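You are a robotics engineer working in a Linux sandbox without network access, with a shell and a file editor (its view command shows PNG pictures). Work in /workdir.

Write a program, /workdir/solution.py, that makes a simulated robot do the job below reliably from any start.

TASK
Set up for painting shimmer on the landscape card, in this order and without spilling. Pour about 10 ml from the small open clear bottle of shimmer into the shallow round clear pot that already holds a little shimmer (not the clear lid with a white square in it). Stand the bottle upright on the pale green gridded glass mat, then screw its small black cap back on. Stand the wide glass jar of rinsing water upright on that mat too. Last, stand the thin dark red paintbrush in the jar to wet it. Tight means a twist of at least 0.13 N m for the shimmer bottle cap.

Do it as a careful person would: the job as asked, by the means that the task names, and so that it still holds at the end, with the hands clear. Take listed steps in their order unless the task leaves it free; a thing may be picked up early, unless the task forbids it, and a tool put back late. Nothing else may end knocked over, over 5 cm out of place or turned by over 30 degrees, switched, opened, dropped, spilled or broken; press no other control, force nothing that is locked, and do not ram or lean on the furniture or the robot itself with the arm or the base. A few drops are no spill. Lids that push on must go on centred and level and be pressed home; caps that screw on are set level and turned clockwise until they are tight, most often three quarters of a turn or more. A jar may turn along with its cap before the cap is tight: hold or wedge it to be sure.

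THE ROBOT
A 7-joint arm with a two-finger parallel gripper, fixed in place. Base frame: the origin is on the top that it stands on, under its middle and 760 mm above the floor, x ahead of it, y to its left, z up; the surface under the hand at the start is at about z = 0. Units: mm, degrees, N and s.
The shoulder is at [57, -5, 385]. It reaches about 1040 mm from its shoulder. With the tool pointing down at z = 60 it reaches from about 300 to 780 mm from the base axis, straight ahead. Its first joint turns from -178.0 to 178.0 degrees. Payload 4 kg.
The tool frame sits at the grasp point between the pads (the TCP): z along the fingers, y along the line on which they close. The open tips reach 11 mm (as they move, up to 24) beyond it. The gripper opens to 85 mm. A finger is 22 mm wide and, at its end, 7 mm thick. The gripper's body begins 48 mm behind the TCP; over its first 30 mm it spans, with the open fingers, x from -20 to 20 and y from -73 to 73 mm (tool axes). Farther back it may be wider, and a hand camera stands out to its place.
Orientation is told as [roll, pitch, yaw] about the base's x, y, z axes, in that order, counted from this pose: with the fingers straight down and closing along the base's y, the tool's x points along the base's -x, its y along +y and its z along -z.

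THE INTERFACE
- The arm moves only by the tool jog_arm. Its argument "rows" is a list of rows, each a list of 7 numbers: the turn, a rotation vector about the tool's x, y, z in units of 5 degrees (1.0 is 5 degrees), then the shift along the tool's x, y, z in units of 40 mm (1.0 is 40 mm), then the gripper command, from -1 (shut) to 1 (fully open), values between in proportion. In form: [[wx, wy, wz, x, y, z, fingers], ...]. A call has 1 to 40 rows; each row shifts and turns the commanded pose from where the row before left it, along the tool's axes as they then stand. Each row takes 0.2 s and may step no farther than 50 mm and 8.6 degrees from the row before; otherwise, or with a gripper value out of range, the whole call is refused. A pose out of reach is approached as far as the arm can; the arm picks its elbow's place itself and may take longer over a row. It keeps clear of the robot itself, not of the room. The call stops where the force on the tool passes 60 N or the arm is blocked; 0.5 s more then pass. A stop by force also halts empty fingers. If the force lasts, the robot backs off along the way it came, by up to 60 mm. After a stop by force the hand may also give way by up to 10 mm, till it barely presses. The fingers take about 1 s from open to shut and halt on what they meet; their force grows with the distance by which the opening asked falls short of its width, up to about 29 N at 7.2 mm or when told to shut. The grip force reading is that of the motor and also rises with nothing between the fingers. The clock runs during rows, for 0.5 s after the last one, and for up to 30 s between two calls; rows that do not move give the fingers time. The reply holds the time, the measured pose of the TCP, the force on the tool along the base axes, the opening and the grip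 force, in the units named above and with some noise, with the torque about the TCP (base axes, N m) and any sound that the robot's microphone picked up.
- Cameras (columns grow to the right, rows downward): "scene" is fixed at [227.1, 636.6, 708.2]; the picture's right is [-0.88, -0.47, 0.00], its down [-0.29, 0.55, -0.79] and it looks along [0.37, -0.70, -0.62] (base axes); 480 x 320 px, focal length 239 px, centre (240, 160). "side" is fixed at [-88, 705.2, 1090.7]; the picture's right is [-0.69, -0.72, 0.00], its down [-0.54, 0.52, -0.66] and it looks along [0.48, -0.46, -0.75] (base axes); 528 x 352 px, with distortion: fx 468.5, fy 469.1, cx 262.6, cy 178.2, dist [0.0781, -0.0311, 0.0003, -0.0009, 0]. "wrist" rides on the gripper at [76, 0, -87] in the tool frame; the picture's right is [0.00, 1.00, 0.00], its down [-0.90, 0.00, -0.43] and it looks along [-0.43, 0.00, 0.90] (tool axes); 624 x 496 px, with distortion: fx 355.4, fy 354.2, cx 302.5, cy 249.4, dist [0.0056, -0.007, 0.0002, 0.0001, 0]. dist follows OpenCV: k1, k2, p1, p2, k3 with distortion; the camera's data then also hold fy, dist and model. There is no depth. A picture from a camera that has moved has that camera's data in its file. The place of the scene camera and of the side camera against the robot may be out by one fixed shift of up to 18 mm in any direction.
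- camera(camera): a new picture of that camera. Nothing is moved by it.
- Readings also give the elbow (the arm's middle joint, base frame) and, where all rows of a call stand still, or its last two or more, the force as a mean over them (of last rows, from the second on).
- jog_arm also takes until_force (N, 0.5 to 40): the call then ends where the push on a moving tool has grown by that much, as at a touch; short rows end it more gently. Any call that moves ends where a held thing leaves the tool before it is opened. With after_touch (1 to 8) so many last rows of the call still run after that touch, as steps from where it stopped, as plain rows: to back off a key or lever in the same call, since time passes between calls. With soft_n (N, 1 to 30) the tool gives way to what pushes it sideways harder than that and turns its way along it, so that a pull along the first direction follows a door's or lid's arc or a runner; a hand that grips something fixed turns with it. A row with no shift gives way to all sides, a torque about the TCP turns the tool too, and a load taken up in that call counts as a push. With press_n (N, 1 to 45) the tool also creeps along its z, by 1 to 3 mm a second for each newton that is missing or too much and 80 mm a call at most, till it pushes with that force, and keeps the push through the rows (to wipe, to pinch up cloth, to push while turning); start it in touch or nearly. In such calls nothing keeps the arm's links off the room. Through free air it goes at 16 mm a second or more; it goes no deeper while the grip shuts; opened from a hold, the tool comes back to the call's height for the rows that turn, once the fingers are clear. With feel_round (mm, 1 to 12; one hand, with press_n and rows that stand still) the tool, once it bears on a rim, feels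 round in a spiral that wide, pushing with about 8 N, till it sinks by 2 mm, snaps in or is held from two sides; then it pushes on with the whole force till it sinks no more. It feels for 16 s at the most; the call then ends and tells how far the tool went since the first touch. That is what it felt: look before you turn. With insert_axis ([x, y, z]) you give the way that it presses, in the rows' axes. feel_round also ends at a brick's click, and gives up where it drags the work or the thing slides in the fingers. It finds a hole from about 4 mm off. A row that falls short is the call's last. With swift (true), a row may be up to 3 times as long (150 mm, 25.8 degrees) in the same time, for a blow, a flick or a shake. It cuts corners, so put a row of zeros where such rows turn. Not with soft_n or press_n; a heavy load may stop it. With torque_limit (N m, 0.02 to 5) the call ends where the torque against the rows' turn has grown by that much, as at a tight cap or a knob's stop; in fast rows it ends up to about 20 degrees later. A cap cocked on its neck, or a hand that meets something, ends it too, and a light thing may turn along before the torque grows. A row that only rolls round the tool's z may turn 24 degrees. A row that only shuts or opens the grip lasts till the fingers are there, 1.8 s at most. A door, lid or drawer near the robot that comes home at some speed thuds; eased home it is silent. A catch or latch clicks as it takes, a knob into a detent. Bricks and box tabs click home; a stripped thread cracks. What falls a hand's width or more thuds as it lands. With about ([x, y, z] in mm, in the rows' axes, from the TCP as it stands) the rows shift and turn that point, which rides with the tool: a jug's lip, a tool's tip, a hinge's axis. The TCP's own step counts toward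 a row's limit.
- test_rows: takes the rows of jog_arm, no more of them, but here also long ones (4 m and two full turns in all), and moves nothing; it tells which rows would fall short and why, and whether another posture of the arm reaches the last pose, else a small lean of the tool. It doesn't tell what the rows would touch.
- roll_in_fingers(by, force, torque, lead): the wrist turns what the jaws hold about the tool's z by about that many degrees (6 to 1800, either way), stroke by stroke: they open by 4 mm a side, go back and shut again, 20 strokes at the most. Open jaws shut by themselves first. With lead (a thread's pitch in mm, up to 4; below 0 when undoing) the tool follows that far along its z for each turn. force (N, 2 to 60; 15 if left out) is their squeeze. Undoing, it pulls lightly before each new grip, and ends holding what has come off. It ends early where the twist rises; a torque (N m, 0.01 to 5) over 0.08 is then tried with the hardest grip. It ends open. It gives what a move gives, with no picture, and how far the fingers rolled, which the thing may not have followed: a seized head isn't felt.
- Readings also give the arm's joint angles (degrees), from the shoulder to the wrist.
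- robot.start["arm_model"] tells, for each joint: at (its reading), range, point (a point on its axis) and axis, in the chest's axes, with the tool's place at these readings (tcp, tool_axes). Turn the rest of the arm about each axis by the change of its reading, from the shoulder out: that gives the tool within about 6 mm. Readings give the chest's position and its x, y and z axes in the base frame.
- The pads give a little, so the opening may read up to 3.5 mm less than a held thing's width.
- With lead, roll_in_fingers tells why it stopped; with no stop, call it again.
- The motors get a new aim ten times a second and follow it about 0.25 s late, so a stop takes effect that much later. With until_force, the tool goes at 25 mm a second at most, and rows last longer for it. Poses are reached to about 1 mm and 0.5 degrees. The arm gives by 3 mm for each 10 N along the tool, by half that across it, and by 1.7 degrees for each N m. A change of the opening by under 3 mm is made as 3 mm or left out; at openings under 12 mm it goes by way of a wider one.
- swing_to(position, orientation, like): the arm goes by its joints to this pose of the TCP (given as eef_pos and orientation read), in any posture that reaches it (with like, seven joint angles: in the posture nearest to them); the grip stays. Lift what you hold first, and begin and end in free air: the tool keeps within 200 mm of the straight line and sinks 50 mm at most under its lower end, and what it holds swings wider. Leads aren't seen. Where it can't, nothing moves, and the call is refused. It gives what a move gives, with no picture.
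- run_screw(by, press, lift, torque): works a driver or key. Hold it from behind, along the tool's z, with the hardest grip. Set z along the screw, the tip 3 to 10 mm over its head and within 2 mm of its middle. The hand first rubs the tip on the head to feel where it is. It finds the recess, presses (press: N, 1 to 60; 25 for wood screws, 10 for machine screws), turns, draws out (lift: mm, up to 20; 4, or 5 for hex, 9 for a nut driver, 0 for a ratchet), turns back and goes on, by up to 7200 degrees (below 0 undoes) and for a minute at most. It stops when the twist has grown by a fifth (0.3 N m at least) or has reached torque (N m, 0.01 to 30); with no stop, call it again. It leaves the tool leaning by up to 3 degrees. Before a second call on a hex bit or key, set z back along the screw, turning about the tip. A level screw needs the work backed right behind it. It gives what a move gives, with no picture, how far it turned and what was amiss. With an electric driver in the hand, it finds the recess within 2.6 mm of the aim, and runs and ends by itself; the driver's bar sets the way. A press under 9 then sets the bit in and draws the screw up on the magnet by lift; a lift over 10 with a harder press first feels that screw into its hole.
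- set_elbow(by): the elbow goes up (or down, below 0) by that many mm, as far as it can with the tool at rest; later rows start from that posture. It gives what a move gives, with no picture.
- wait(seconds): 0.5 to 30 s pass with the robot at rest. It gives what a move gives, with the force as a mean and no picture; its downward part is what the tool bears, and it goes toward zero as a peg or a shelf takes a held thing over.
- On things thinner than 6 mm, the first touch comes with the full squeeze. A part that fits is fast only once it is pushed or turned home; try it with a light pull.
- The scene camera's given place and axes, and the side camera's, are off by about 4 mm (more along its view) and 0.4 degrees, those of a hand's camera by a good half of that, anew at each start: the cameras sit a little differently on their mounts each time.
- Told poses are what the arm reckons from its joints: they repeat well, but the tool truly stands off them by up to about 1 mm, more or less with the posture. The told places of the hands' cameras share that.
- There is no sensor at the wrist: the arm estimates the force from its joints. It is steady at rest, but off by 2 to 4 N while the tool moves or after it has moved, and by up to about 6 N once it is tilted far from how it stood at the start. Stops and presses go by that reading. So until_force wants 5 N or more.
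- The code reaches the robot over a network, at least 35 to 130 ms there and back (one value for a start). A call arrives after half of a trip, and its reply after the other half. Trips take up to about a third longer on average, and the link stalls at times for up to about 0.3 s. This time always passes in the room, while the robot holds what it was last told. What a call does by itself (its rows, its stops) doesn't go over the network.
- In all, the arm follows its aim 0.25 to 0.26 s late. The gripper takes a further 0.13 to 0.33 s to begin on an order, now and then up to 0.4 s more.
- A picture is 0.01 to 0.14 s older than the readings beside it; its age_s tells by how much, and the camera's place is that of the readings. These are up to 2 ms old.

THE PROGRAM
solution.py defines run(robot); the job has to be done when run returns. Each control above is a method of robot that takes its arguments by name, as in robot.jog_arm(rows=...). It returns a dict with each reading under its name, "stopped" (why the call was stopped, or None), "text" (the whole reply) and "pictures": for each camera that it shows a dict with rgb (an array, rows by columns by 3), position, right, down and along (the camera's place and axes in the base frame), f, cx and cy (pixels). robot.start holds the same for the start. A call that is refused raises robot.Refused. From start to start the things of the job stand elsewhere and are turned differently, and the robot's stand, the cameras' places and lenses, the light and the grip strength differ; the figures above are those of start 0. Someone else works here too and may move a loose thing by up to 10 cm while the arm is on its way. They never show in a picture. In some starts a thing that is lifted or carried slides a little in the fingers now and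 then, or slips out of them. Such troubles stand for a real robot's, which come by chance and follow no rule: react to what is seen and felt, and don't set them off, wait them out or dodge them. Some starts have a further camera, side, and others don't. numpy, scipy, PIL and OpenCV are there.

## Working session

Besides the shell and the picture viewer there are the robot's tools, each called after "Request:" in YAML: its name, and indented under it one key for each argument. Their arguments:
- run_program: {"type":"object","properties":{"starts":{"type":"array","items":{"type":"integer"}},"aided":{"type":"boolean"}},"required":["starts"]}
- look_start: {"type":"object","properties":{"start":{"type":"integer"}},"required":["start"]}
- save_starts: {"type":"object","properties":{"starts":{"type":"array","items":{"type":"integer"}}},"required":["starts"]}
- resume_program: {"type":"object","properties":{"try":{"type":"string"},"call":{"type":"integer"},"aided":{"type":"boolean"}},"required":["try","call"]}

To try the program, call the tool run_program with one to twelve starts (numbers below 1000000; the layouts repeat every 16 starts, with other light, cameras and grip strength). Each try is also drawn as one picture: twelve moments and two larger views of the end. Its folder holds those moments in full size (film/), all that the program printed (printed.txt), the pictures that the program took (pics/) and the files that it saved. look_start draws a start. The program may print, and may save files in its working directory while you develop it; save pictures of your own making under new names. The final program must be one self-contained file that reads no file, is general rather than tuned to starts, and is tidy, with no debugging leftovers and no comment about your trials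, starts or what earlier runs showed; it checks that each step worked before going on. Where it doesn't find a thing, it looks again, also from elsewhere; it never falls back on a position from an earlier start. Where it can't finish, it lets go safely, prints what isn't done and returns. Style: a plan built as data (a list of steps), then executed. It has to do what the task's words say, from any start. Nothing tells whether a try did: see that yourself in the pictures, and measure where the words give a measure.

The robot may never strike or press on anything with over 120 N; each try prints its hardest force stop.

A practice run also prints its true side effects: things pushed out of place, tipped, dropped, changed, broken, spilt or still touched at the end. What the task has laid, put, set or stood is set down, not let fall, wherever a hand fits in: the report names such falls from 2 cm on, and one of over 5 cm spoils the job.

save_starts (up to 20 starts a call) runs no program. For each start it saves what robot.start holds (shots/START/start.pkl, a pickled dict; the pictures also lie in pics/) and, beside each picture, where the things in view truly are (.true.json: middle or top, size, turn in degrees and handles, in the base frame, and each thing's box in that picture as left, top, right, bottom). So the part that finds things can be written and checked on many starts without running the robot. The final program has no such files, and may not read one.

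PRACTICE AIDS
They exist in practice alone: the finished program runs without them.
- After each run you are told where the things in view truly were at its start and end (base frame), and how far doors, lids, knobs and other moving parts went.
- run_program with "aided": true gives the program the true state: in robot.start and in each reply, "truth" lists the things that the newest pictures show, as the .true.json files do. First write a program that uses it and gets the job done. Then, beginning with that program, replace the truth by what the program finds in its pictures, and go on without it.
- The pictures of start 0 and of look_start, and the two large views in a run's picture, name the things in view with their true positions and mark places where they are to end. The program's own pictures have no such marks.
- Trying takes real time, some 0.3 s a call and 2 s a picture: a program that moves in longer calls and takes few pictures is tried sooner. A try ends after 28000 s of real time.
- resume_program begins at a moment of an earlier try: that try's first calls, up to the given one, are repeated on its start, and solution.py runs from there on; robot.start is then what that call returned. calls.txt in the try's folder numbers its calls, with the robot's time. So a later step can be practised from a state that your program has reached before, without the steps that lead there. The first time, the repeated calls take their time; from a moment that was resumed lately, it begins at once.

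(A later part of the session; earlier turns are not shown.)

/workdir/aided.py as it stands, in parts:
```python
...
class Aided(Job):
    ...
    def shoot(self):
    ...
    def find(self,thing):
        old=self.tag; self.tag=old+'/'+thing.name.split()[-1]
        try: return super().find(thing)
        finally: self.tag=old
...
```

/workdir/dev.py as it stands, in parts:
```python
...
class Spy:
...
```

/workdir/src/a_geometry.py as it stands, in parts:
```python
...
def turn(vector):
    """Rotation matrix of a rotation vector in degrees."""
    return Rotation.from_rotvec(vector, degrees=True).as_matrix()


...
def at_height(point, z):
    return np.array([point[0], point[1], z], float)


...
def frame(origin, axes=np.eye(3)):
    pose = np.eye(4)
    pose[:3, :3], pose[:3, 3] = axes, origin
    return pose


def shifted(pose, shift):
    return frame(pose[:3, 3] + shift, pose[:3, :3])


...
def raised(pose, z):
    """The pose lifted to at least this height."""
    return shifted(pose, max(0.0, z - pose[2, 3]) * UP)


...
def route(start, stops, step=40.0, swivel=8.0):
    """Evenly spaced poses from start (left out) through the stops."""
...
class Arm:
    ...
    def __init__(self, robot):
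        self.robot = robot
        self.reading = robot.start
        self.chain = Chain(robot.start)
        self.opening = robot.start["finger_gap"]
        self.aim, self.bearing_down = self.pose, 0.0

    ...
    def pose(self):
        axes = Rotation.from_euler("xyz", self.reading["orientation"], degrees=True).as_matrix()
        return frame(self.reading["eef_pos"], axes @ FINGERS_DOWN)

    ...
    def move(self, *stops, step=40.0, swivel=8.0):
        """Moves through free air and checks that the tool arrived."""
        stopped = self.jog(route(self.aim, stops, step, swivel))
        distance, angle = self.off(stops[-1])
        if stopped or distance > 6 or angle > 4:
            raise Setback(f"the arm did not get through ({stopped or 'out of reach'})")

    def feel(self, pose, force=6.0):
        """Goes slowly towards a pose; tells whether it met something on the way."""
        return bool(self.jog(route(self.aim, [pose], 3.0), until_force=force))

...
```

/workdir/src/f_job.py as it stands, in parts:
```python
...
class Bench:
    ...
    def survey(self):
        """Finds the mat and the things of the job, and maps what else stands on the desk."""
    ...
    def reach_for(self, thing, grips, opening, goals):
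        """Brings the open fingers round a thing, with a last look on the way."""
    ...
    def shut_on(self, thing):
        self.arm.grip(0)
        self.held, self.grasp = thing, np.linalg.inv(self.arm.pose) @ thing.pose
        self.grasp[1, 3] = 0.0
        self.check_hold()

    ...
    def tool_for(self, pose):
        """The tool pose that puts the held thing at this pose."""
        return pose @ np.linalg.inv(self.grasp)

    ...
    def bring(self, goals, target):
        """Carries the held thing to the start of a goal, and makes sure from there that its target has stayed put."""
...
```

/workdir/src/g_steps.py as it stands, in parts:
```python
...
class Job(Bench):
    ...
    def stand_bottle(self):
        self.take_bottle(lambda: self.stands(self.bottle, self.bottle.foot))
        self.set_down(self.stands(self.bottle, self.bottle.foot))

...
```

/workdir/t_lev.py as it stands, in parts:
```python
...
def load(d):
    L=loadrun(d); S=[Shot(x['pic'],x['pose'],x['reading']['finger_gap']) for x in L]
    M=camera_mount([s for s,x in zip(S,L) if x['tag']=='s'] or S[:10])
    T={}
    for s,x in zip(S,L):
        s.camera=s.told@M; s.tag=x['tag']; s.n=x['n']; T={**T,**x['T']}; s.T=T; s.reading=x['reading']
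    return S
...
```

```bash
cd /workdir; for k in 2 3 6 10 12 14 7 0; do echo "== $k"; grep -E 'HELD cap|NOTE cap landed|Setback' runs/025_start$k/log.txt | sed 's/  HELD cap//; s/  NOTE cap landed/ L/; s/\[ */[/g; s/  */ /g' | tr '\n' ';' | cut -c1-1500; echo; done
```

```text
== 2
 [-0.8 0. -2.5] 0 0; [-1.2 0.1 -2.3] 0 0; L [0.9 0.5 71.7] -1.7; [-0.6 0.3 0.1] 0 1; L [-0.5 -0.1 74.1] 0.3; [-0.8 0.2 -0.1] 1 0; L [-0.3 -0.8 73.9] -0.2; [-0.2 0.4 -0.4] 0 0; L [0.2 0.6 73.6] -0.0; [-0.7 0.2 0.4] 0 0; L [-2.4 1.1 74.4] 0.1; [0. 0.2 -0.1] 0 0; L [1.2 -0.6 73.9] -0.0; [-0.3 -0.4 -0.2] 0 0; L [0. 0.5 73.8] 0.1; [-0.2 -0.1 0.2] 0 0; L [-1.3 -0.5 74.2] -0.2; [-0. -0.5 0. ] 1 0; L [-0.1 -0.8 74. ] 0.2; [-0.5 0.5 0.2] 0 0; L [-0.7 1. 74.2] -0.1; [-0.6 -0.2 -0.2] 0 0; L [1.9 0.8 73.8] -0.0; [-0.5 0.5 -0.2] 0 0; L [0.3 -2. 73.8] -0.1; [-0.4 -0. 0.4] 0 0; L [-0.3 2.7 74.4] 0.1; [0. -0.2 -0.3] 1 0; L [2.6 -1.7 73.7] -0.1; [-0.4 0.1 0. ] 1 0; L [0.5 2.7 74. ] 0.1; [-0.8 0.1 0.1] 0 0; L [-1.2 -1.8 74.1] -0.2; [-0.1 0.2 0.1] 0 0; L [-1.7 -0.6 74.1] 0.2; [-0.8 0.3 -0.1] 0 0; L [0.6 -0.8 73.9] -0.2; [-0.1 0.2 -0.1] 0 0; L [-0.6 1.5 73.9] -0.0; [-0.1 0.3 0.2] 0 0; L [1.3 1.6 74.2] 0.1; [0.1 0.6 -0.1] 0 0; L [2.9 -0.5 73.9] 0.1; [-1. -0.1 0.2] 0 0; L [1. -1.8 74.2] -0.0; [-0.2 0.2 -0. ] 0 0; L [-2.6 -0.4 74. ] -0.1; [-0.2 0.7 -0. ] 0 0; L [-2.1 1.8 74. ] -0.1;Setback: the cap did not go over the neck.; [-1.1 0.4 -0.4] 0 0; [-0.8 -0.5 0.1] 0 0; L [0.4 0.3 66.1] -0.3;survey #24 61s; pour #56 148s; stand_bottle #56 0s; Setback: the cap did not go over the neck.; seat_cap #172 178s; screw_cap #210 62s; stand_jar #232 107s; wet_brush #257 35s;

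== 3
 [0.5 -0.1 -0.8] 0 0; [-0.2 0.2 0.1] 0 0; L [1.1 0.4 74.1] 0.1; [0.4 -0.7 -0.2] 0 0; L [-0.3 -0.4 73.8] -0.0; [-0.2 -0.6 0.1] 0 0; L [-1.2 0.3 74.1] -0.3; [0.6 0.3 -0.2] 0 0; L [0.7 -1.2 73.8] 0.2; [-0.6 0.2 0.1] 0 0; L [-0.8 1.9 74.1] -0.2; [-0.3 0.5 0.1] 0 0; L [-0.1 -1.4 74.1] 0.1; [-0.1 -0.3 0. ] 0 0; L [0.4 1.3 74. ] -0.1; [-0.1 -0.2 -0. ] 0 0; L [-1.6 -0.8 74. ] 0.2; [-0. 0.3 -0.1] 0 0; L [1.9 -0.7 73.9] -0.2; [0. 0.1 -0.1] 0 0; L [1. 1.2 73.9] -0.0; [0.2 -0. 0.2] 0 0; L [-0.9 -1. 74.2] -0.0; [-0.2 0.3 -0.2] 0 0; L [-1. 0.5 73.8] -0.0; [-0.6 -0.2 0.2] 0 0; L [0.6 -2.3 74.2] 0.1; [-0.1 0.5 -0.1] 0 0; L [1.7 0.4 73.9] -0.1; [0.5 0.1 0. ] 0 0; L [-1.1 0.8 74. ] -0.1; [0.5 -0.4 0. ] 1 0; L [-0.7 2.7 74. ] 0.1; [-0. 0.5 -0. ] 0 0; L [-1.3 -1.6 74. ] -0.1; [0. -0.1 0. ] 0 0; L [-2.8 0.2 74. ] -0.1; [-0.3 0.1 0.1] 0 0; L [1.2 2.5 74.1] -0.0; [0.6 -0.4 -0.3] 0 0; L [1.4 -2.5 73.7] 0.1; [-0.5 0.1 0.2] 0 0; L [3.3 0.7 74.2] -0.0; [0.2 0.4 0.1] 0 0; L [-2.3 2.2 74.1] 0.1; [-0.2 -0.4 -0.1] 0 0; L [-1.4 -2.7 73.9] -0.0; [-0.3 0. 0.1] 0 0; L [1.2 -0.5 74.1] 0.1;Setback: the cap did not go over the neck.; [-0.8 -0.1 -0.5] 1 0; [-0.9 -0.1 -0.3] 0 0; L [-0.1 0.7 73.7] -0.8; [-0.5 0.3 0.3] 0 0; L [0.4 -0.6 74.3] -0.0; [-0.2 0.2 -0.3] 0 0; L [0.5 1.1 73.7] -0.0; [-0.3 -0.1 0.3] 0 0; L [-1.3 -0.9 74.3] 0.1; [-0.2 0.6 -0.1] 0 0; L [1.1 0.2 73.9] -0.0; [0.3 -0.6 0.2] 0 0; L [-1. 1.4 74.2] -0.1; [0.4 0.3 -0.1] 0 0; L [0.1 -2.4 73.9] -0.0; [0.1 -0.5 -0. ] 0 0; L [2. -0.4 74. ] 0.1; [0.3 0.2 0.

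== 6
 [-0. 0. -0.4] 0 0; [-0.4 0.1 -0.2] 0 0; L [0.6 0.5 73.9] -0.1; [-0.5 0.1 -0.3] 0 0; L [-0.5 -0.5 73.8] -0.1; [-0.3 -0.3 0.2] 0 0; L [-0.4 1. 74.2] -0.0; [-0.2 0.4 -0. ] 0 0; L [0.8 -0.7 74. ] -0.1; [-0.2 -0. 0.1] 0 0; L [-1.2 -0.3 74.1] -0.0; [0.5 0.5 0.1] 0 0; L [0.5 -1.6 74. ] -0.1; [0.2 0.1 -0.2] 0 0; L [1.1 0.8 73.8] 0.1; [0. -0.4 0.1] 0 0; L [-2.1 1.1 74.1] -0.0; [0.3 0.4 0. ] 0 0; L [-0.7 -1.5 74. ] -0.1; [0.1 -0.4 -0.5] 0 0; L [0.9 2.1 73.5] -0.0; [0.2 0.4 0.4] 0 0; L [1.3 -0.6 74.4] -0.0; [0.2 0.4 0.2] 0 0; L [-0.7 1.4 74.2] 0.1; [-0.6 0.7 -0.2] 0 0; L [-2.4 -1.1 73.9] -0.1; [0.6 0. -0. ] 0 0; L [2.6 0.9 73.9] 0.1; [0.2 0.2 0.2] 0 0; L [-0.8 -2.4 74.2] -0.0; [0.1 0.5 -0.1] 0 0; L [2.1 -0.8 73.9] 0.1; [-0.1 0.1 -0. ] 0 0; L [-0.1 1.6 74. ] -0.1; [0.3 -0.1 0.1] 0 0; L [-1.8 0.9 74.1] -0.2; [0.6 0.4 0.1] 0 0; L [0.6 -2.5 74. ] 0.1; [-0.1 -0.1 -0.2] 0 0; L [1.7 1.8 73.8] -0.0; [0.3 0.1 0.1] 0 0; L [-0.8 2.7 74.1] -0.0; [0.5 0.1 0.1] 0 0; L [-1.5 -0.2 74. ] -0.0; [0.1 -0.1 0.2] 0 0; L [2. -2.2 74.2] -0.1; [-0.4 0.4 -0.2] 0 0; L [-2.4 -1.7 73.9] 0.2;Setback: the cap did not go over the neck.; [-0.5 0.5 0. ] 0 0; [-0.1 -0.2 0.2] 0 0; L [0.2 0.5 66.2] -0.2;survey #28 80s; pour #60 150s; stand_bottle #60 0s; Setback: the cap did not go over the neck.; seat_cap #182 195s; screw_cap #222 69s; stand_jar #242 35s; wet_brush #269 37s;

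== 10
 [-0.2 -0.5 -1. ] 0 0; [-0.5 -0.9 -0.6] 0 0; L [0.1 0.1 73.4] -0.2; [-0.9 -0.4 0.1] 0 0; L [-0.2 -0.3 74.1] -0.1; [-0.9 -0. 0.2] 0 0; L [0.4 -0.3 74.2] -0.0; [-0.6 -0.4 -0.2] 0 0; L [-0.4 0.4 73.8] -0.0; [-0.1 -0.2 -0.1] 0 0; L [1.3 1. 73.9] 0.1; [-0.9 0.1 -0. ] 0 0; L [-0.7 -0.1 74. ] 0.1; [-1. -0.2 0.1] 0 0; L [-0.4 -1.2 74.1] -0.3; [-0.4 -0.6 0.1] 0 0; L [1.7 -0.9 74.1] 0.2; [-0.7 -0.7 0. ] 0 0; L [-0. 1.3 74. ] -0.2; [-0.2 -0.3 -0. ] 1 0; L [-2.6 -0. 74. ] 0.2; [-1. -0.4 -0.2] 0 0; L [-1.2 1.7 73.8] -0.1; [-0.7 -0.6 0.2] 0 0; L [-0.2 -1.7 74.2] -0.1; [-0.7 -0.4 0.1] 0 0; L [2.7 0.4 74.1] -0.0; [-1.2 -0.2 -0.1] 0 0; L [-1.3 -1. 73.9] -0.0; [-0.8 -0.4 0.1] 0 0; L [0.7 -1.4 74.1] -0.0; [-0.6 -0.3 -0.1] 0 0; L [0.6 2.4 73.9] 0.2; [-0.8 -0.2 -0.2] 1 0; L [-1.4 0.6 73.8] -0.1; [-1.1 -0.3 0.1] 0 0; L [1.8 -0.2 74.1] -0.0; [-0.9 -0.5 -0.1] 0 0; L [-2.2 -1.4 73.9] 0.4; [-1.1 -0.4 0.3] 0 0; L [0.8 -2.1 74.3] -0.3; [-0.9 -0.4 -0.1] 0 0; L [1.7 1.6 73.9] -0.0; [-0.4 -0. 0.1] 0 0; L [-0.8 2.3 74.1] -0.0; [-0.4 -0.2 -0.2] 0 0; L [2.3 -1.7 73.8] 0.3; [-1.2 -0.3 0.2] 0 0; L [-2.2 -2.1 74.2] 0.2;Setback: the cap did not go over the neck.; [-1.1 -0.6 -0.1] 0 0; [-1.2 -0.1 -0.6] 0 0; L [-0.3 -0.1 73.4] -0.7; [-1.1 -0.2 0.2] 0 0; L [-0.3 0.8 73.2] -0.2; [-1.5 -0.6 0.8] 1 0; L [1.2 -0.1 74.8] -0.1; [-0.8 -0.1 0.1] 0 0; L [0.5 0.6 74.1] -0.1; [-0.6 -0.3 0. ] 0 0; L [-0.4 -0.7 74. ] 0.1; [-0.9 -0.4 -0.1] 0 0; L [-2.2 0.5 73.9] -0.0; [-1.2 -0.5 -0.1] 0 0; L [-0. -1.3 73.9] -0.0; [-0.8 -0.3 -0.1]

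== 12
 [-0.8 0.4 -0.4] 0 0; [-1. -0.5 -0.3] 0 0; L [-0.2 0.4 73.7] -1.1; [0.3 -0.1 -0.2] 0 0; L [0.5 0.4 73.8] -0.0; [0.2 0.6 0.1] 0 0; L [0.4 -0.9 74.1] 0.1; [0.1 0.2 0.1] 0 0; L [0.5 0.7 74.1] -0.0; [-0.3 0.3 -0.1] 0 0; L [-1.2 -1. 73.9] 0.3; [-0.6 0. -0. ] 0 0; L [-0.8 1.8 74. ] -0.1; [-0.3 -0.1 -0.2] 0 0; L [1. -0.4 73.8] -0.0; [0.2 0. 0.3] 0 0; L [1.5 1.6 74.3] 0.1; [-0.5 -0.3 -0.1] 0 0; L [0.2 -1.6 73.9] -0.2; [-0.5 0.3 -0. ] 1 0; L [-1.9 0. 74. ] 0.4; [-0.1 -0.2 -0.2] 1 0; L [1.9 -0.6 73.8] -0.2; [-0.5 0.1 0.1] 0 0; L [0.1 1.8 74.1] -0.2; [-0.2 -0.1 0. ] 1 0; L [-1.1 -1.4 74. ] 0.2; [-0.3 -0.6 0.2] 0 0; L [1.2 -1.9 74.2] -0.3; [0. 0.6 -0.3] 1 0; L [-2.6 1.1 73.7] -0.0; [-0.4 0.3 0.3] 0 0; L [1.9 -0. 66.3] -0.0;

== 14
 [-0.3 -0.2 -0.2] 0 0; [-0.1 -0.1 0. ] 0 0; L [0.7 0.3 74. ] -0.4; [0.8 -0.4 -0.1] 0 0; L [-0.2 -0. 73.9] -0.0; [0.1 0.1 -0. ] 0 0; L [-0.5 -1.4 74. ] -0.0; [0.4 0.3 0.1] 0 0; L [-1.8 0.7 74.1] -0.0; [0.7 0.4 0.2] 0 0; L [1.9 -0.2 74.2] -0.0; [0.3 -0.5 -0.2] 0 0; L [0.3 1. 73.8] -0.0; [0. -0.3 0. ] 0 0; L [0.6 -0.8 74. ] -0.0; [0.2 0.1 -0.1] 0 0; L [-1.6 -0.4 73.9] -0.0; [-0.1 0. 0.1] 0 0; L [-0.3 1.5 74.1] 0.1; [0.7 -0.1 -0.1] 0 0; L [0.9 -1.7 73.9] 0.1; [0.3 0.2 0.1] 0 0; L [1.3 1.6 74.1] -0.0; [-0.1 0. -0.1] 0 0; L [-1.3 -1.5 73.9] -0.1; [-0.1 0.1 0.1] 0 0; L [-1.3 1.6 74.1] -0.0; [0.1 -0.2 -0.1] 0 0; L [2.5 0.3 73.9] -0.0; [-0. 0.4 -0. ] 0 0; L [-0.4 -2.1 74. ] -0.0; [-0. -0.1 0. ] 0 0; L [0.6 2.4 74. ] -0.1; [0.2 0. -0. ] 0 0; L [1.4 -1.5 74. ] 0.1; [0.5 0.3 -0.1] 0 0; L [-0.9 -0.3 73.9] -0.0; [-0. 0. 0.2] 0 0; L [-2.4 -0.5 74.2] -0.1; [0.6 0.1 -0.1] 0 0; L [1. 1.5 73.9] -0.0; [0.1 0.1 -0.1] 0 0; L [-1.5 2.6 73.9] -0.0; [-0.1 -0.7 0. ] 0 0; L [0.7 -4.2 74. ] -0.0; [0.5 -0. 0.1] 0 0; L [3.1 -0.6 74.1] -0.0; [-0.1 0.1 -0.1] 0 0; L [-2.3 -2.4 73.9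] -0.0;Setback: the cap did not go over the neck.; [-0.3 0.3 -0.1] 0 0; [-0.6 -0.3 -0.2] 0 0; L [0.3 -0.3 65.8] -0.6;survey #22 57s; pour #54 275s; stand_bottle #54 0s; Setback: the cap did not go over the neck.; seat_cap #171 170s; screw_cap #209 60s; stand_jar #231 29s; wet_brush #260 37s;

== 7
 [-0.8 0. 0.3] 0 0; [-0.5 0.2 0.1] 0 0; L [0.7 0.3 74.1] -0.2; [-0.6 -0.1 -0.1] 0 0; L [-0.1 0. 73.9] -0.0; [-0.5 -0.7 0. ] 0 0; L [-1. -0.6 74. ] -0.1; [-0.3 -0.7 0.1] 0 0; L [0.8 -0.5 74.1] 0.2; [-1. -0.5 -0. ] 0 0; L [-0.6 0.7 74. ] -0.2; [-0.6 -0.5 0. ] 0 0; L [1. 1.7 74. ] 0.1; [-0.1 -0.8 0.1] 0 0; L [0.6 -1.7 74.1] -0.1; [-0.3 0.2 -0.2] 0 0; L [-1.5 1.3 73.8] -0.1; [-0.3 -0.7 0.4] 0 0; L [1.8 0.4 66.4] 0.2;

== 0
 [0.9 0.4 -0.4] 0 0; [0.2 0.3 0. ] 0 0; L [-0.6 -0.3 74. ] 0.2; [0.1 0.6 -0.3] 0 0; L [0.1 -0.3 73.7] -0.0; [0.2 -0.3 0.2] 0 0; L [0.7 1.2 74.2] -0.1; [0.3 0.5 0.1] 0 0; L [1.3 -1.4 66.1] 0.1;
```

```bash
cd /workdir; ls old/src_v1; grep -n "def seat_cap" -A42 old/src_v1/*.py | cut -d- -f3- | cut -c1-170; for k in 4 5 6 7 8 9 10 11 12 13 14 15; do echo "== $k $(grep -cE 'landed' runs/021_start$k/log.txt)"; done; grep -E 'landed|HELD' runs/021_start12/log.txt | head -20
```

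```text
0_head.py
a_geometry.py
b_shots.py
c_desk.py
d_pilot.py
e_spot.py
f_job.py
g_steps.py
old/src_v1/g_steps.py:53:    def seat_cap(self):
        """Lowers the cap over the neck. If it lands on the rim, lifts it and tries the likeliest place that is left."""
        bottle, arm = self.bottle, self.arm
        spots = lattice(bottle.foot, 5, 0.25, bottle.foot[2] + bottle.height + 3)
        odds = np.exp(-apart(spots, bottle.foot) ** 2 / 2) + 0.03 * np.exp(-apart(spots, bottle.foot) ** 2 / 8)
        level = turn(heading_of((arm.aim @ self.grasp)[:3, 0]) * UP)
        for _ in range(20):
            hover = self.tool_for(frame(spots.reshape(-1, 3)[blurred(odds, 3).argmax()], level))
            arm.move(raised(arm.aim, hover[2, 3]), hover, step=5)
            arm.feel(shifted(hover, -17 * UP))
            self.regrasp()
            landed = (arm.pose @ self.grasp)[:3, 3]
            self.note("cap landed", (landed - bottle.foot).round(1))
            if landed[2] < bottle.foot[2] + bottle.height - 4:
                return
            odds *= 1 - 0.95 * np.exp(-apart(spots, landed) ** 2 / 1.3)
        raise Setback("the cap did not go over the neck")

    def screw_cap(self):
        bottle, cap, arm = self.bottle, self.cap, self.arm
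        self.fetch(cap, lambda: cap_grips(cap, self.desk.base), 50, self.cap_places)
        self.shut_on(cap)
        self.shoot()
        self.carry(self.cap_places())
        self.shoot()
        above = arm.aim
        arm.move(shifted(above, -28 * along(heading_of(above[:3, 0]))))
        self.spot(bottle, [self.regrasp()], bottle.foot, 30)
        self.seat_cap()
        self.shoot()
        for stroke in (2, 1):
            arm.grip(45)
            cap.foot = (arm.pose @ self.grasp)[:3, 3]
            arm.move(hand_pose(at_height(cap.foot, bottle.foot[2] + CAP_SEAT + 25.5), heading_of(arm.aim[:3, 0])))
            self.wind_up()
            self.shoot()
            self.shut_on(cap)
            for _ in range(stroke):
                arm.press(12, 150)
            self.unload()
            self.note("cap turned", (arm.pose @ self.grasp)[2, 3] - bottle.foot[2])
        self.held, cap.foot = None, None
        arm.grip(45)
== 4 3
== 5 0
== 6 0
== 7 5
== 8 1
== 9 1
== 10 1
== 11 1
== 12 1
== 13 2
== 14 2
== 15 1
  HELD shimmer bottle [0.  0.6 0. ] 0 0
  HELD shimmer bottle [ 0.2  0.2 -0.3] 0 0
  HELD shimmer bottle [-0.3  0.  -0.4] 30 30
  HELD shimmer bottle [-0.3  0.5 -0.2] 50 50
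  HELD shimmer bottle [-0.6  0.4 -0.3] 84 84
  HELD shimmer bottle [-0.7  0.5 -0.5] 83 84
  HELD shimmer bottle [-0.3  0.6 -0.6] 0 0
  HELD cap [0.  0.5 0. ] 0 0
  HELD cap [0.  0.1 0.4] 0 0
  HELD cap [ 0.3  0.3 -0.3] 0 0
  HELD cap [0.3 0.4 0.2] 0 0
  NOTE cap landed [ 0.6  0.2 66.2]
  HELD cap [0.3 0.4 0.2] 0 0
  HELD cap [-0.5  0.2  0.3] 0 0
  HELD cap [-0.6 -0.5  2.8] 0 0
  HELD rinsing jar [-0.  -0.1  0. ] 0 0
  HELD red paintbrush [ 0.  -0.3  0.5] 1 0
  HELD red paintbrush [-0.4 -0.1  0.3] 75 76
  HELD red paintbrush [-0.1  0.2  0.5] 63 63
  HELD red paintbrush [-15.   -0.4   0.2] 51 63
```

```bash
cd /workdir; grep -n "seat_cap" runs/025_start12/log.txt | head -3; awk '/SPOT bottle 6/{f=1} f{print}' runs/025_start12/log.txt | head -24 | cut -c1-330; ls runs | tr '\n' ' '
```

```text
100:#78 camera wrist seat_cap/cap:close_views
106:#82 camera wrist seat_cap:reach_for
116:#91 camera wrist seat_cap:bring
  SPOT bottle 600 ok [1.09, 0.4] [0.1 1.4]
  SPOT cap 600 ok [0.81, 0.23] [0.6 1.4]
  SPOT pot 600 ok [0.67, 0.19] [-0.4  0.6]
  SPOT jar 600 ok [0.88, 0.23] [-0.1  2.1]
  SPOT paintbrush 600 ok  [1.1 1.5]
#23 jog_arm  15 t 49.0 [383.6, 609.6, 168.1] [-0.2, -25.4, 18.3] F [-2.1, -0.7, -0.4] M [0.13, -0.42, -0.14] gap 85.2 0.0 q [55, 60, -34, 69, -117, -57, -89]
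#24 camera wrist pour/bottle:close_views
#25 jog_arm  15 t 52.7 [451.0, 581.4, 168.5] [0.1, -25.4, 118.1] F [-0.9, 0.0, -3.6] M [0.13, 0.21, -0.08] gap 85.2 0.0 q [24, 84, -88, 54, -112, -73, 43]
#26 camera wrist pour/bottle:close_views
  SPOT bottle 30 ok [0.9] [0.4 0.6]
  NOTE level 34.84 poured 0.0
#27 jog_arm  17 t 57.4 [471.9, 474.4, 196.5] [0.0, -5.3, 5.4] F [-2.9, 0.5, -1.9] M [-0.05, -0.31, -0.11] gap 85.2 0.0 q [27, 66, -64, 64, -117, -78, -78]
#28 camera wrist pour/pot:close_views
  SPOT pot 30 ok [0.9, 0.06] [0.6 0.6]
  PLAN shimmer bottle 23 s
#29 jog_arm  15 t 66.7 [473.0, 569.8, 80.5] [-0.1, 55.1, -50.7] F [-2.6, -1.2, -1.5] M [0.23, 0.18, -0.55] gap 85.2 0.0 q [18, 99, -81, 36, -149, -70, -88]
#30 camera wrist pour:reach_for
  SPOT bottle 8 ok [1.16] [-0.1  0.4]
#31 jog_arm  1 t 67.9 [473.1, 569.7, 80.3] [-0.1, 55.1, -50.7] F [-2.8, -1.3, -1.6] M [0.24, 0.18, -0.57] gap 65.2 0.0 q [18, 99, -81, 36, -149, -70, -88] mean force: [-2.8, -1.2, -1.5]
#32 jog_arm  2 t 68.8 [441.9, 607.4, 45.2] [-0.2, 55.1, -50.8] F [-0.6, -1.1, -1.5] M [0.15, 0.25, -0.28] gap 65.2 0.0 q [23, 102, -80, 34, -149, -66, -88]
#33 jog_arm {'until_force': 10} 5 t 70.4 [428.5, 623.0, 31.1] [-0.2, 55.1, -50.7] F [0.1, -1.9, -3.1] M [0.52, 0.32, -0.15] gap 65.2 0.0 q [25, 104, -81, 33, -149, -64, -87]
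#34 jog_arm  1 t 72.0 [428.6, 622.9, 31.2] [-0.2, 55.1, -50.8] F [-0.2, -2.0, -2.7] M [0.47, 0.3, -0.16] gap 36.5 40.0 q [25, 104, -81, 33, -149, -64, -87] mean force: [0.1, -1.95, -2.91]
#35 jog_arm  6 t 75.1 [428.9, 623.0, 67.6] [-0.1, 55.1, -50.8] F [-2.4, -0.8, -2.4] M [0.25, 0.1, -0.61] gap 36.5 39.9 q [24, 100, -80, 37, -149, -64, -91]
#36 jog_arm  23 t 80.2 [491.2, 402.6, 67.1] [0.4, 55.0, -70.3] F [-1.9, -3.0, -3.0] M [0.51, 0.27, -0.23] gap 36.5 39.6 q [-15, 97, -72, 81, -143, -40, -103] mean force: [-1.66, -3.02, -2.78]
002_start1 003_start1 004_start1 005_start1 006_start17 008_start0 008_start3 009_start3 010_start3 011_start3 012_start3 013_start3 014_start3 015_start3 016_start3 017_start3 018_start0 018_start3 019_start3 020_start0 020_start1 020_start2 020_start4 021_start10 021_start11 021_start12 021_start13 021_start14 021_start15 021_start4 021_start5 021_start6 021_start7 021_start8 021_start9 022_start10 023_start4 024_start4 025_start0 025_start1 025_start10 025_start11 025_start12 025_start14 025_start2 025_start3 025_start4 025_start5 025_start6 025_start7 
```

```bash
cd /workdir; awk '/seat_cap:bring/{f=1} f{print}' runs/025_start12/log.txt | grep -v "camera" | head -16 | cut -c1-260; echo; grep -B9 -m1 'cap landed' runs/021_start12/log.txt | cut -c1-260; grep -E 'landed' runs/021_start{4,7,8,9,10,11,13,14,15}/log.txt | cut -c10-; sed -n 1,40p old/aided_v1.py | cut -c1-200
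```

```text
  HELD cap [-0.8  0.4 -0.4] 0 0
  SPOT bottle 6 ok [0.94] [-1.3  0.3]
#92 jog_arm  6 t 257.3 [352.5, 517.9, 114.7] [-0.3, 0.1, -161.6] F [-3.3, -1.1, -0.6] M [0.08, -0.37, -0.07] gap 25.2 40.4 q [83, 64, 49, 74, -49, 63, -11]
#93 jog_arm {'until_force': 6.0} 10 t 259.2 [352.8, 518.6, 104.5] [-0.3, 0.2, -161.6] F [-1.4, 0.5, -0.5] M [-0.13, -0.1, -0.04] gap 25.2 40.0 q [84, 65, 49, 74, -50, 63, -10] stopped in row 7: the force on the tool changed by as much as was asked; the command
  HELD cap [-1.  -0.5 -0.3] 0 0
  NOTE cap landed [-0.2  0.4 73.7] -1.1
#95 jog_arm  3 t 260.4 [354.1, 518.0, 114.7] [-0.3, 0.1, -161.6] F [-1.3, 0.7, -2.8] M [-0.05, -0.09, -0.2] gap 25.2 39.8 q [83, 64, 49, 74, -50, 64, -10]
#96 jog_arm {'until_force': 6.0} 10 t 262.1 [354.3, 518.9, 104.3] [-0.3, 0.2, -161.6] F [-0.5, -0.1, 1.2] M [-0.09, 0.17, 0.05] gap 25.2 40.1 q [83, 65, 49, 74, -50, 63, -10] stopped in row 5: the force on the tool changed by as much as was asked; the commande
  HELD cap [ 0.3 -0.1 -0.2] 0 0
  NOTE cap landed [ 0.5  0.4 73.8] -0.0
#98 jog_arm  3 t 263.3 [353.7, 517.5, 114.1] [-0.3, 0.2, -161.6] F [-1.2, -0.5, -0.9] M [0.06, 0.06, -0.24] gap 25.2 39.7 q [83, 64, 49, 74, -49, 63, -11]
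#99 jog_arm {'until_force': 6.0} 10 t 265.1 [354.1, 517.5, 104.4] [-0.3, 0.2, -161.6] F [-1.9, -1.2, -0.1] M [0.1, -0.11, -0.21] gap 25.2 39.8 q [83, 64, 48, 74, -50, 62, -10] stopped in row 7: the force on the tool changed by as much as was asked; the command
  HELD cap [0.2 0.6 0.1] 0 0
  NOTE cap landed [ 0.4 -0.9 74.1] 0.1
#101 jog_arm  3 t 266.3 [353.7, 518.2, 114.4] [-0.3, -0.3, -161.7] F [-1.5, -1.4, -1.2] M [0.45, -0.11, -0.24] gap 25.2 40.4 q [83, 64, 48, 74, -49, 64, -11]
#102 jog_arm {'until_force': 6.0} 10 t 268.1 [354.4, 519.2, 104.5] [-0.3, -0.3, -161.7] F [-1.1, -0.7, -1.9] M [-0.18, -0.17, -0.05] gap 25.2 39.7 q [82, 64, 48, 73, -49, 63, -11] stopped in row 6: the force on the tool changed by as much as was asked; the com

#74 camera wrist screw_cap:screw_cap
  HELD cap [0.  0.1 0.4] 0 0
#75 jog_arm  1 t 145.7 [330.4, 507.1, 119.0] [-0.1, -0.2, -161.5] F [0.6, 0.3, -1.8] M [0.0, 0.21, -0.07] gap 25.2 39.9 q [82, 58, 39, 79, -40, 57, -16]
#76 camera wrist screw_cap:regrasp
  HELD cap [ 0.3  0.3 -0.3] 0 0
#77 jog_arm  8 t 147.9 [356.1, 516.8, 105.9] [-0.1, -0.2, -161.5] F [-2.1, -1.1, -2.1] M [-0.04, -0.2, -0.1] gap 25.2 39.9 q [79, 61, 39, 73, -40, 59, -16]
#78 jog_arm {'until_force': 6.0} 6 t 149.7 [356.3, 517.1, 96.5] [-0.1, -0.2, -161.5] F [-1.5, -0.2, -2.1] M [-0.08, -0.21, 0.05] gap 25.2 39.5 q [78, 62, 38, 73, -40, 58, -16] stopped in row 6: the force on the tool changed by as much as was asked; the command
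#79 camera wrist screw_cap:regrasp
  HELD cap [0.3 0.4 0.2] 0 0
  NOTE cap landed [ 0.6  0.2 66.2]
start4/log.txt:  NOTE cap landed [ 0.1  1.1 74. ]
start4/log.txt:  NOTE cap landed [-0.4 -0.4 74. ]
start4/log.txt:  NOTE cap landed [ 1.3 -1.  66. ]
start7/log.txt:  NOTE cap landed [ 1.3 -0.4 74. ]
start7/log.txt:  NOTE cap landed [-0.3  0.  74. ]
start7/log.txt:  NOTE cap landed [-0.2  1.2 73.9]
start7/log.txt:  NOTE cap landed [-0.6 -0.7 74. ]
start7/log.txt:  NOTE cap landed [ 1.3  0.3 65.9]
start8/log.txt:  NOTE cap landed [ 0.1  0.8 66.2]
start9/log.txt:  NOTE cap landed [-0.1  0.3 66.3]
start10/log.txt:  NOTE cap landed [ 0.2 -0.3 65.5]
start11/log.txt:  NOTE cap landed [ 0.9  0.4 66.2]
start13/log.txt:  NOTE cap landed [ 0.4  0.8 73.9]
start13/log.txt:  NOTE cap landed [-0.5 -1.3 66.1]
start14/log.txt:  NOTE cap landed [ 1.  -0.  73.9]
start14/log.txt:  NOTE cap landed [-0.4 -0.2 66.1]
start15/log.txt:  NOTE cap landed [ 0.8 -0.1 66. ]
from dev import *
import traceback
NAMES={'shimmer bottle':'shimmer bottle','cap':'shimmer bottle cap','shimmer pot':'clear shimmer pot','rinsing jar':'rinsing jar','red paintbrush':'fine red paintbrush'}
class Aided(Job):
    tag='s'
    def shoot(self):
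        self.robot.tag=self.tag+':'+sys._getframe(1).f_code.co_name.replace('<listcomp>','view'); shot=super().shoot()
        if self.held:
            t=self.robot.truth[NAMES[self.held.name]]; P=self.arm.pose@self.grasp
            c=placed(P,[0,0,getattr(self.held,'height',0)/2]); print('  HELD',self.held.name,((t['centre']-c)@self.arm.pose[:3,:3]).round(1),t['tilt'],round(np.degrees(np.arccos(min(1,P[2,2])))))
        return shot
    def regrasp(self):
        shot=self.shoot(); t=self.robot.truth[NAMES[self.held.name]]; P=self.arm.pose@self.grasp
        d=(t['centre']-placed(P,[0,0,getattr(self.held,'height',0)/2]))@self.arm.pose[:3,:3]; d[1]=0
        if np.linalg.norm(d)>1.3: self.grasp[:3,3]+=d
        return shot
    def note(self,*a): print('  NOTE',*a)
    def find(self,thing):
        old=self.tag; self.tag=old+'/'+thing.name.split()[-1]
        try: return super().find(thing)
        finally: self.tag=old
    def spot(self,thing,shots,around,reach):
        t=self.robot.truth.get(NAMES[thing.name])
        if t is None: return False
        f=self.robot.at(NAMES[thing.name])
        if apart(f,around)>reach:
            print('MOVED',thing.name,around,f); thing.foot=f; return reach>10
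        f[2]=self.desk.mat.floor(f); thing.foot=f
        if isinstance(thing,Brush): thing.heading=t['yaw']+180
        return True
def dump(J,name):
    r=J.robot; J.robot=J.arm.robot=None
    try: pickle.dump((J.__dict__,r.truth,r.n),open(name,'wb'))
    finally: J.robot=J.arm.robot=r
def restore(path,robot=None,cls=None):
    cls=cls or Aided; d,T,n=pickle.load(open(path,'rb')); J=cls.__new__(cls); J.__dict__.update(d)
    if robot is not None:
        robot.truth={**T,**robot.truth}; robot.n=n; robot.last=J.arm.reading
    J.robot=J.arm.robot=robot; J.T=T
    return J
```

```bash
cd /workdir; cat > t_cap2.py <<'E'
from dev import *
np.set_printoptions(precision=1,suppress=True,linewidth=220)
for k in sys.argv[1:]:
    out=[]
    for f in sorted(glob.glob(f'runs/025_start{k}/*_wrist.pkl')):
        x=pickle.load(open(f,'rb'))
        if x['tag'] in('seat_cap:seat_cap','seat_cap:bring'):
            T={t['name']:t for t in x['truth']}; b=T.get('shimmer bottle'); c=T.get('shimmer bottle cap')
            if b and c: out.append(f"{'B' if 'bring' in x['tag'] else ''}{b['centre'][0]:.0f},{b['centre'][1]:.0f} d{c['centre'][0]-b['centre'][0]:.0f},{c['centre'][1]-b['centre'][1]:.0f} y{b['yaw']:.0f}{'*' if c['centre'][2]<81 else ''}")
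    print(k,' | '.join(out))
E
python t_cap2.py 2 3 14 12 7 10; python - <<'E'
import pickle,glob
x=pickle.load(open(sorted(glob.glob('/workdir/runs/025_start12/*_wrist.pkl'))[30],'rb'))
print([t for t in x['truth'] if 'shimmer b' in t['name']])
E
```

```text
2 B337,357 d-12,-26 y113 | 337,357 d0,-1 y113 | 337,357 d-1,-1 y113 | 337,357 d-1,-2 y113 | 337,357 d0,0 y113 | 337,357 d-3,0 y113 | 337,357 d1,-1 y113 | 337,357 d-1,0 y113 | 337,357 d-2,-1 y113 | 337,357 d-1,-1 y113 | 337,357 d-1,0 y113 | 337,357 d1,0 y113 | 337,357 d0,-3 y113 | 337,357 d-1,2 y113 | 337,357 d2,-2 y113 | 337,357 d0,2 y113 | 337,357 d-2,-3 y113 | 337,357 d-2,-1 y113 | 337,357 d0,-2 y113 | 337,357 d-1,1 y113 | 337,357 d1,1 y113 | 337,357 d3,-1 y113 | 337,357 d0,-3 y113 | 337,357 d-3,-1 y113 | 337,357 d-2,1 y113 | B337,357 d15,-23 y113 | 337,357 d0,0 y113*
3 B420,472 d-9,-26 y24 | 420,472 d1,0 y24 | 420,472 d-1,0 y24 | 420,472 d-2,0 y23 | 420,472 d1,-1 y24 | 420,472 d-1,1 y24 | 420,472 d0,-2 y24 | 420,472 d0,1 y24 | 420,472 d-2,-1 y24 | 420,472 d2,-1 y24 | 420,472 d1,1 y24 | 420,472 d-1,-1 y24 | 420,472 d-1,0 y23 | 420,472 d0,-3 y23 | 420,472 d2,0 y23 | 421,472 d-2,1 y23 | 420,472 d-1,3 y23 | 420,472 d-1,-2 y23 | 420,472 d-3,0 y23 | 420,472 d1,2 y23 | 420,472 d1,-2 y23 | 421,472 d2,0 y23 | 421,472 d-3,2 y23 | 421,472 d-3,-3 y23 | 421,472 d0,-1 y23 | B421,472 d-11,-27 y23 | 421,472 d-1,0 y23 | 421,472 d0,-1 y23 | 421,472 d0,1 y23 | 421,472 d-2,-1 y23 | 421,472 d1,0 y23 | 421,472 d-2,2 y23 | 421,473 d0,-3 y23 | 421,473 d1,-1 y23 | 421,473 d-2,0 y23 | 421,473 d-1,0 y23 | 421,473 d1,-1 y23 | 421,473 d-1,-2 y23 | 421,473 d-1,2 y23 | 421,473 d1,0 y23 | 421,473 d-2,-1 y23 | 421,473 d1,-3 y23 | 421,473 d-3,-2 y23 | 421,473 d-2,1 y23 | 421,473 d1,2 y23 | 421,473 d-1,-3 y23 | 421,473 d1,-3 y24 | 421,473 d2,0 y23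 | 421,473 d-3,0 y23 | 421,473 d-1,-1 y23 | B421,473 d-10,-27 y23 | 421,473 d0,0 y24*
14 B439,422 d-28,-1 y31 | 439,422 d0,1 y31 | 439,422 d0,1 y31 | 439,422 d-1,-1 y31 | 439,422 d-2,1 y31 | 439,422 d2,0 y31 | 439,422 d0,2 y31 | 439,422 d0,0 y31 | 440,422 d-3,0 y31 | 439,422 d-1,2 y31 | 439,422 d1,-1 y31 | 440,422 d0,2 y31 | 440,423 d-3,-2 y31 | 440,423 d-3,1 y31 | 440,423 d1,0 y31 | 440,423 d-2,-3 y31 | 440,423 d-1,2 y31 | 440,423 d0,-2 y31 | 440,423 d-2,-1 y31 | 440,423 d-4,-1 y31 | 440,423 d0,1 y31 | 440,423 d-3,2 y31 | 440,423 d-1,-4 y31 | 440,423 d2,-1 y31 | 440,423 d-4,-3 y31 | B440,423 d-29,-3 y31 | 439,423 d0,0 y31*
12 B354,518 d-27,-8 y-1 | 354,518 d-2,1 y-1 | 354,518 d0,1 y-1 | 354,519 d0,-2 y-1 | 354,518 d0,1 y-1 | 354,518 d-2,-1 y-1 | 354,518 d-2,2 y-1 | 354,518 d0,0 y-1 | 354,518 d1,2 y-1 | 354,518 d-1,-1 y-1 | 354,519 d-3,-1 y-1 | 354,519 d1,-1 y-1 | 354,519 d-1,1 y-1 | 354,519 d-2,-2 y-1 | 354,519 d0,-2 y-1 | 354,519 d-3,0 y-1 | 355,519 d0,-1 y-1*
7 B345,465 d-27,-6 y36 | 345,465 d0,0 y36 | 345,465 d-1,0 y36 | 345,465 d-2,0 y36 | 345,465 d0,0 y36 | 345,465 d-2,1 y36 | 345,465 d0,2 y36 | 345,465 d0,-1 y36 | 345,465 d-2,1 y36 | 346,465 d0,1 y36*
10 B464,369 d-13,-27 y94 | 464,369 d-1,-1 y94 | 464,369 d-1,-2 y94 | 464,369 d0,-2 y94 | 464,369 d-1,-1 y94 | 464,369 d1,0 y94 | 464,369 d-1,-2 y94 | 464,369 d-1,-3 y94 | 464,369 d1,-2 y94 | 464,369 d-1,0 y94 | 464,369 d-3,-1 y94 | 464,369 d-2,0 y94 | 464,369 d-1,-3 y94 | 464,369 d2,-1 y94 | 464,369 d-2,-3 y94 | 465,369 d-1,-3 y94 | 465,369 d-1,1 y94 | 465,369 d-3,-1 y94 | 465,369 d0,-2 y94 | 465,369 d-4,-3 y94 | 465,369 d-1,-4 y94 | 465,369 d0,0 y94 | 465,369 d-2,1 y94 | 465,369 d1,-3 y94 | 465,370 d-4,-5 y94 | B465,369 d-12,-26 y94 | 465,370 d0,-2 y94 | 465,369 d0,0 y94 | 465,369 d1,-1 y94 | 465,370 d1,-1 y94 | 465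,369 d0,-1 y94 | 465,369 d-2,0 y94 | 465,369 d0,-2 y94 | 465,369 d2,0 y94 | 465,369 d0,1 y94 | 465,369 d-2,-1 y94 | 465,370 d2,-3 y94 | 465,369 d0,1 y94*
[{'name': 'shimmer bottle', 'centre': [354.0, 518.0, 42.0], 'size': [37.0, 37.0, 74.0], 'yaw': -1.0, 'tilt': 0, 'foot_top_z': [5.0, 79.0]}, {'name': 'shimmer bottle cap', 'centre': [354.0, 518.0, 86.0], 'size': [26.0, 26.0, 14.0], 'yaw': -4.0, 'tilt': 0, 'foot_top_z': [79.0, 93.0]}]
```

```bash
cd /workdir; grep -l feel_round runs/*/log.txt runs/*/printed.txt runs/*/calls.txt 2>/dev/null; grep -h feel_round runs/*/log.txt runs/*/printed.txt 2>/dev/null | cut -c1-520 | head -12
```

```text
(no output)
```

```bash
cd /workdir; for k in 4 7 13 14; do grep -B4 'cap landed' runs/021_start$k/log.txt | grep -E "jog|landed" | sed 's/F \[.*gap/gap/; s/q \[.*\]//' | cut -c1-150; echo; done
```

```text
#85 jog_arm  8 t 190.1 [421.7, 432.6, 107.5] [0.1, 0.1, -85.3] gap 25.2 42.9 
#86 jog_arm {'until_force': 6.0} 6 t 191.4 [422.0, 432.5, 105.3] [0.1, 0.1, -85.3] gap 25.2 43.2  stopped in row 4: the force on the tool changed by a
  NOTE cap landed [ 0.1  1.1 74. ]
#88 jog_arm  2 t 192.5 [421.3, 430.9, 108.1] [0.1, 0.1, -85.4] gap 25.2 42.9 
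#89 jog_arm {'until_force': 6.0} 6 t 193.9 [421.5, 431.0, 105.3] [0.1, 0.1, -85.3] gap 25.2 43.2  stopped in row 4: the force on the tool changed by a
  NOTE cap landed [-0.4 -0.4 74. ]
#91 jog_arm  2 t 195.0 [423.1, 430.6, 107.9] [0.1, 0.1, -85.4] gap 25.2 42.3 
#92 jog_arm {'until_force': 6.0} 6 t 196.8 [423.2, 430.4, 97.3] [0.1, 0.1, -85.3] gap 25.2 42.2  stopped in row 6: the force on the tool changed by as
  NOTE cap landed [ 1.3 -1.  66. ]

#79 jog_arm  8 t 174.0 [433.7, 276.4, 108.0] [0.1, 0.1, -163.5] gap 25.7 29.9 
#80 jog_arm {'until_force': 6.0} 6 t 175.4 [434.3, 276.6, 104.8] [0.1, 0.1, -163.5] gap 25.7 30.1  stopped in row 4: the force on the tool changed by 
  NOTE cap landed [ 1.3 -0.4 74. ]
#82 jog_arm  2 t 176.4 [432.5, 277.5, 107.9] [0.0, 0.2, -163.4] gap 25.7 29.4 
#83 jog_arm {'until_force': 6.0} 6 t 177.7 [432.7, 277.0, 104.8] [0.0, 0.1, -163.5] gap 25.7 30.0  stopped in row 4: the force on the tool changed by 
  NOTE cap landed [-0.3  0.  74. ]
#85 jog_arm  2 t 178.8 [432.1, 277.8, 107.4] [0.1, 0.1, -163.4] gap 25.7 29.9 
#86 jog_arm {'until_force': 6.0} 6 t 180.1 [432.8, 278.2, 104.7] [0.0, 0.1, -163.5] gap 25.7 30.0  stopped in row 4: the force on the tool changed by 
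  NOTE cap landed [-0.2  1.2 73.9]
#88 jog_arm  2 t 181.2 [432.4, 276.1, 107.6] [0.0, 0.1, -163.5] gap 25.7 29.7 
#89 jog_arm {'until_force': 6.0} 6 t 182.6 [432.4, 276.3, 104.8] [0.0, 0.1, -163.4] gap 25.7 29.8  stopped in row 4: the force on the tool changed by 
  NOTE cap landed [-0.6 -0.7 74. ]
#91 jog_arm  2 t 183.7 [433.6, 276.7, 107.3] [0.1, 0.1, -163.4] gap 25.7 30.3 
#92 jog_arm {'until_force': 6.0} 6 t 185.4 [434.3, 277.3, 96.7] [0.0, 0.1, -163.5] gap 25.7 30.4  stopped in row 6: the force on the tool changed by a
  NOTE cap landed [ 1.3  0.3 65.9]

#83 jog_arm  8 t 175.9 [389.5, 256.6, 107.5] [0.1, 0.2, -169.7] gap 25.6 37.9 
#84 jog_arm {'until_force': 6.0} 6 t 177.2 [389.9, 256.9, 104.4] [0.1, 0.2, -169.7] gap 25.6 38.0  stopped in row 4: the force on the tool changed by 
  NOTE cap landed [ 0.4  0.8 73.9]
#86 jog_arm  2 t 178.3 [389.1, 255.0, 108.0] [0.1, 0.2, -169.7] gap 25.6 37.8 
#87 jog_arm {'until_force': 6.0} 6 t 180.0 [389.1, 254.8, 96.6] [0.1, 0.1, -169.7] gap 25.6 37.4  stopped in row 6: the force on the tool changed by a
  NOTE cap landed [-0.5 -1.3 66.1]

#79 jog_arm  8 t 156.2 [441.9, 421.6, 108.8] [0.1, 0.1, -176.0] gap 25.2 29.9 
#80 jog_arm {'until_force': 6.0} 6 t 157.5 [442.0, 422.0, 105.5] [0.1, 0.0, -176.0] gap 25.2 29.5  stopped in row 4: the force on the tool changed by 
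  NOTE cap landed [ 1.  -0.  73.9]
#82 jog_arm  2 t 158.5 [440.6, 422.3, 108.6] [0.1, 0.1, -176.0] gap 25.2 30.0 
#83 jog_arm {'until_force': 6.0} 6 t 160.5 [440.5, 421.8, 97.7] [0.1, 0.1, -176.0] gap 25.2 29.6  stopped in row 6: the force on the tool changed by a
  NOTE cap landed [-0.4 -0.2 66.1]
```

```bash
cd /workdir; cat > solution.py <<'E'
import sys; sys.path.insert(0,'/workdir')
from aided import *
def run(robot):
    r=Spy(robot); out=sys.stdout; sys.stdout=open('log.txt','w',buffering=1); res=[]
    J=Aided(r); J.survey(); J.find(J.bottle); J.stand_bottle()
    bottle,cap,arm=J.bottle,J.cap,J.arm
    J.find(bottle); J.reach_for(cap,cap_grips,50,J.cap_places); J.shut_on(cap)
    level=J.bring(J.cap_places,bottle)[0][:3,:3]
    def truth():
        J.shoot(); b=r.truth['shimmer bottle']; c=r.truth['shimmer bottle cap']
        return np.array([*b['centre'][:2],5.]),b['tilt'],np.array(c['centre']),c['tilt']
    def trial(kind,off):
        b0,*_=truth()
        rim=frame(b0+74*UP,level)@frame([*off,0])
        arm.move(raised(arm.aim,J.tool_for(rim)[2,3]+8),J.tool_for(shifted(rim,8*UP)),step=6)
        txt=''
        if kind=='round':
            arm.move(J.tool_for(shifted(rim,2*UP)))
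            arm.reading=r.jog_arm(rows=[[0,0,0,0,0,0,-1]]*4,press_n=9,feel_round=4); arm.aim=arm.pose
            txt=' '.join(x for x in arm.reading['text'].split('\n') if not x.startswith(('time','eef','orient','wrist_f','moment','finger_gap','grip_f','joint','elbow','chest','mean')))[:110]
        else:
            tilt,depth=kind
            def hook(t,side,z): return J.tool_for(rim@frame([0,9.7+side,z],turn([-t,0,0]))@frame([0,-9.7,0]))
            arm.move(hook(tilt,3,3),step=6,swivel=4)
            arm.move(hook(tilt,3,-depth),hook(tilt,-2,-depth),hook(0,-2,-depth),step=1.5,swivel=3)
            arm.feel(hook(0,-1,-16))
        z=(arm.pose@J.grasp)[2,3]-5
        b1,bt,c,ct=truth()
        arm.jog(route(arm.aim,[J.tool_for(frame(at_height((arm.pose@J.grasp)[:3,3],90),level))],4))
        res.append(f"{kind} {off} {'IN ' if z<70 else 'out'} z{z:.1f} bottle moved {((b1-b0)@level)[:2].round(0)} tilt {bt} cap tilt {ct} gap {arm.gap} {txt}")
        print(res[-1])
    try:
        for kind in ((15,1.6),(20,2.2)):
            for off in ((0,0),(1.5,0),(-1.5,0),(0,1.5),(0,-1.5),(1.2,1.2),(-1.2,-1.2),(2.5,0)):
                trial(kind,off)
        for off in ((1.5,0),(0,-1.5),(-2,1)): trial('round',off)
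    except Exception as e: res.append(repr(e))
    sys.stdout=out; print('\n'.join(res))
E
```

```text
(no output)
```

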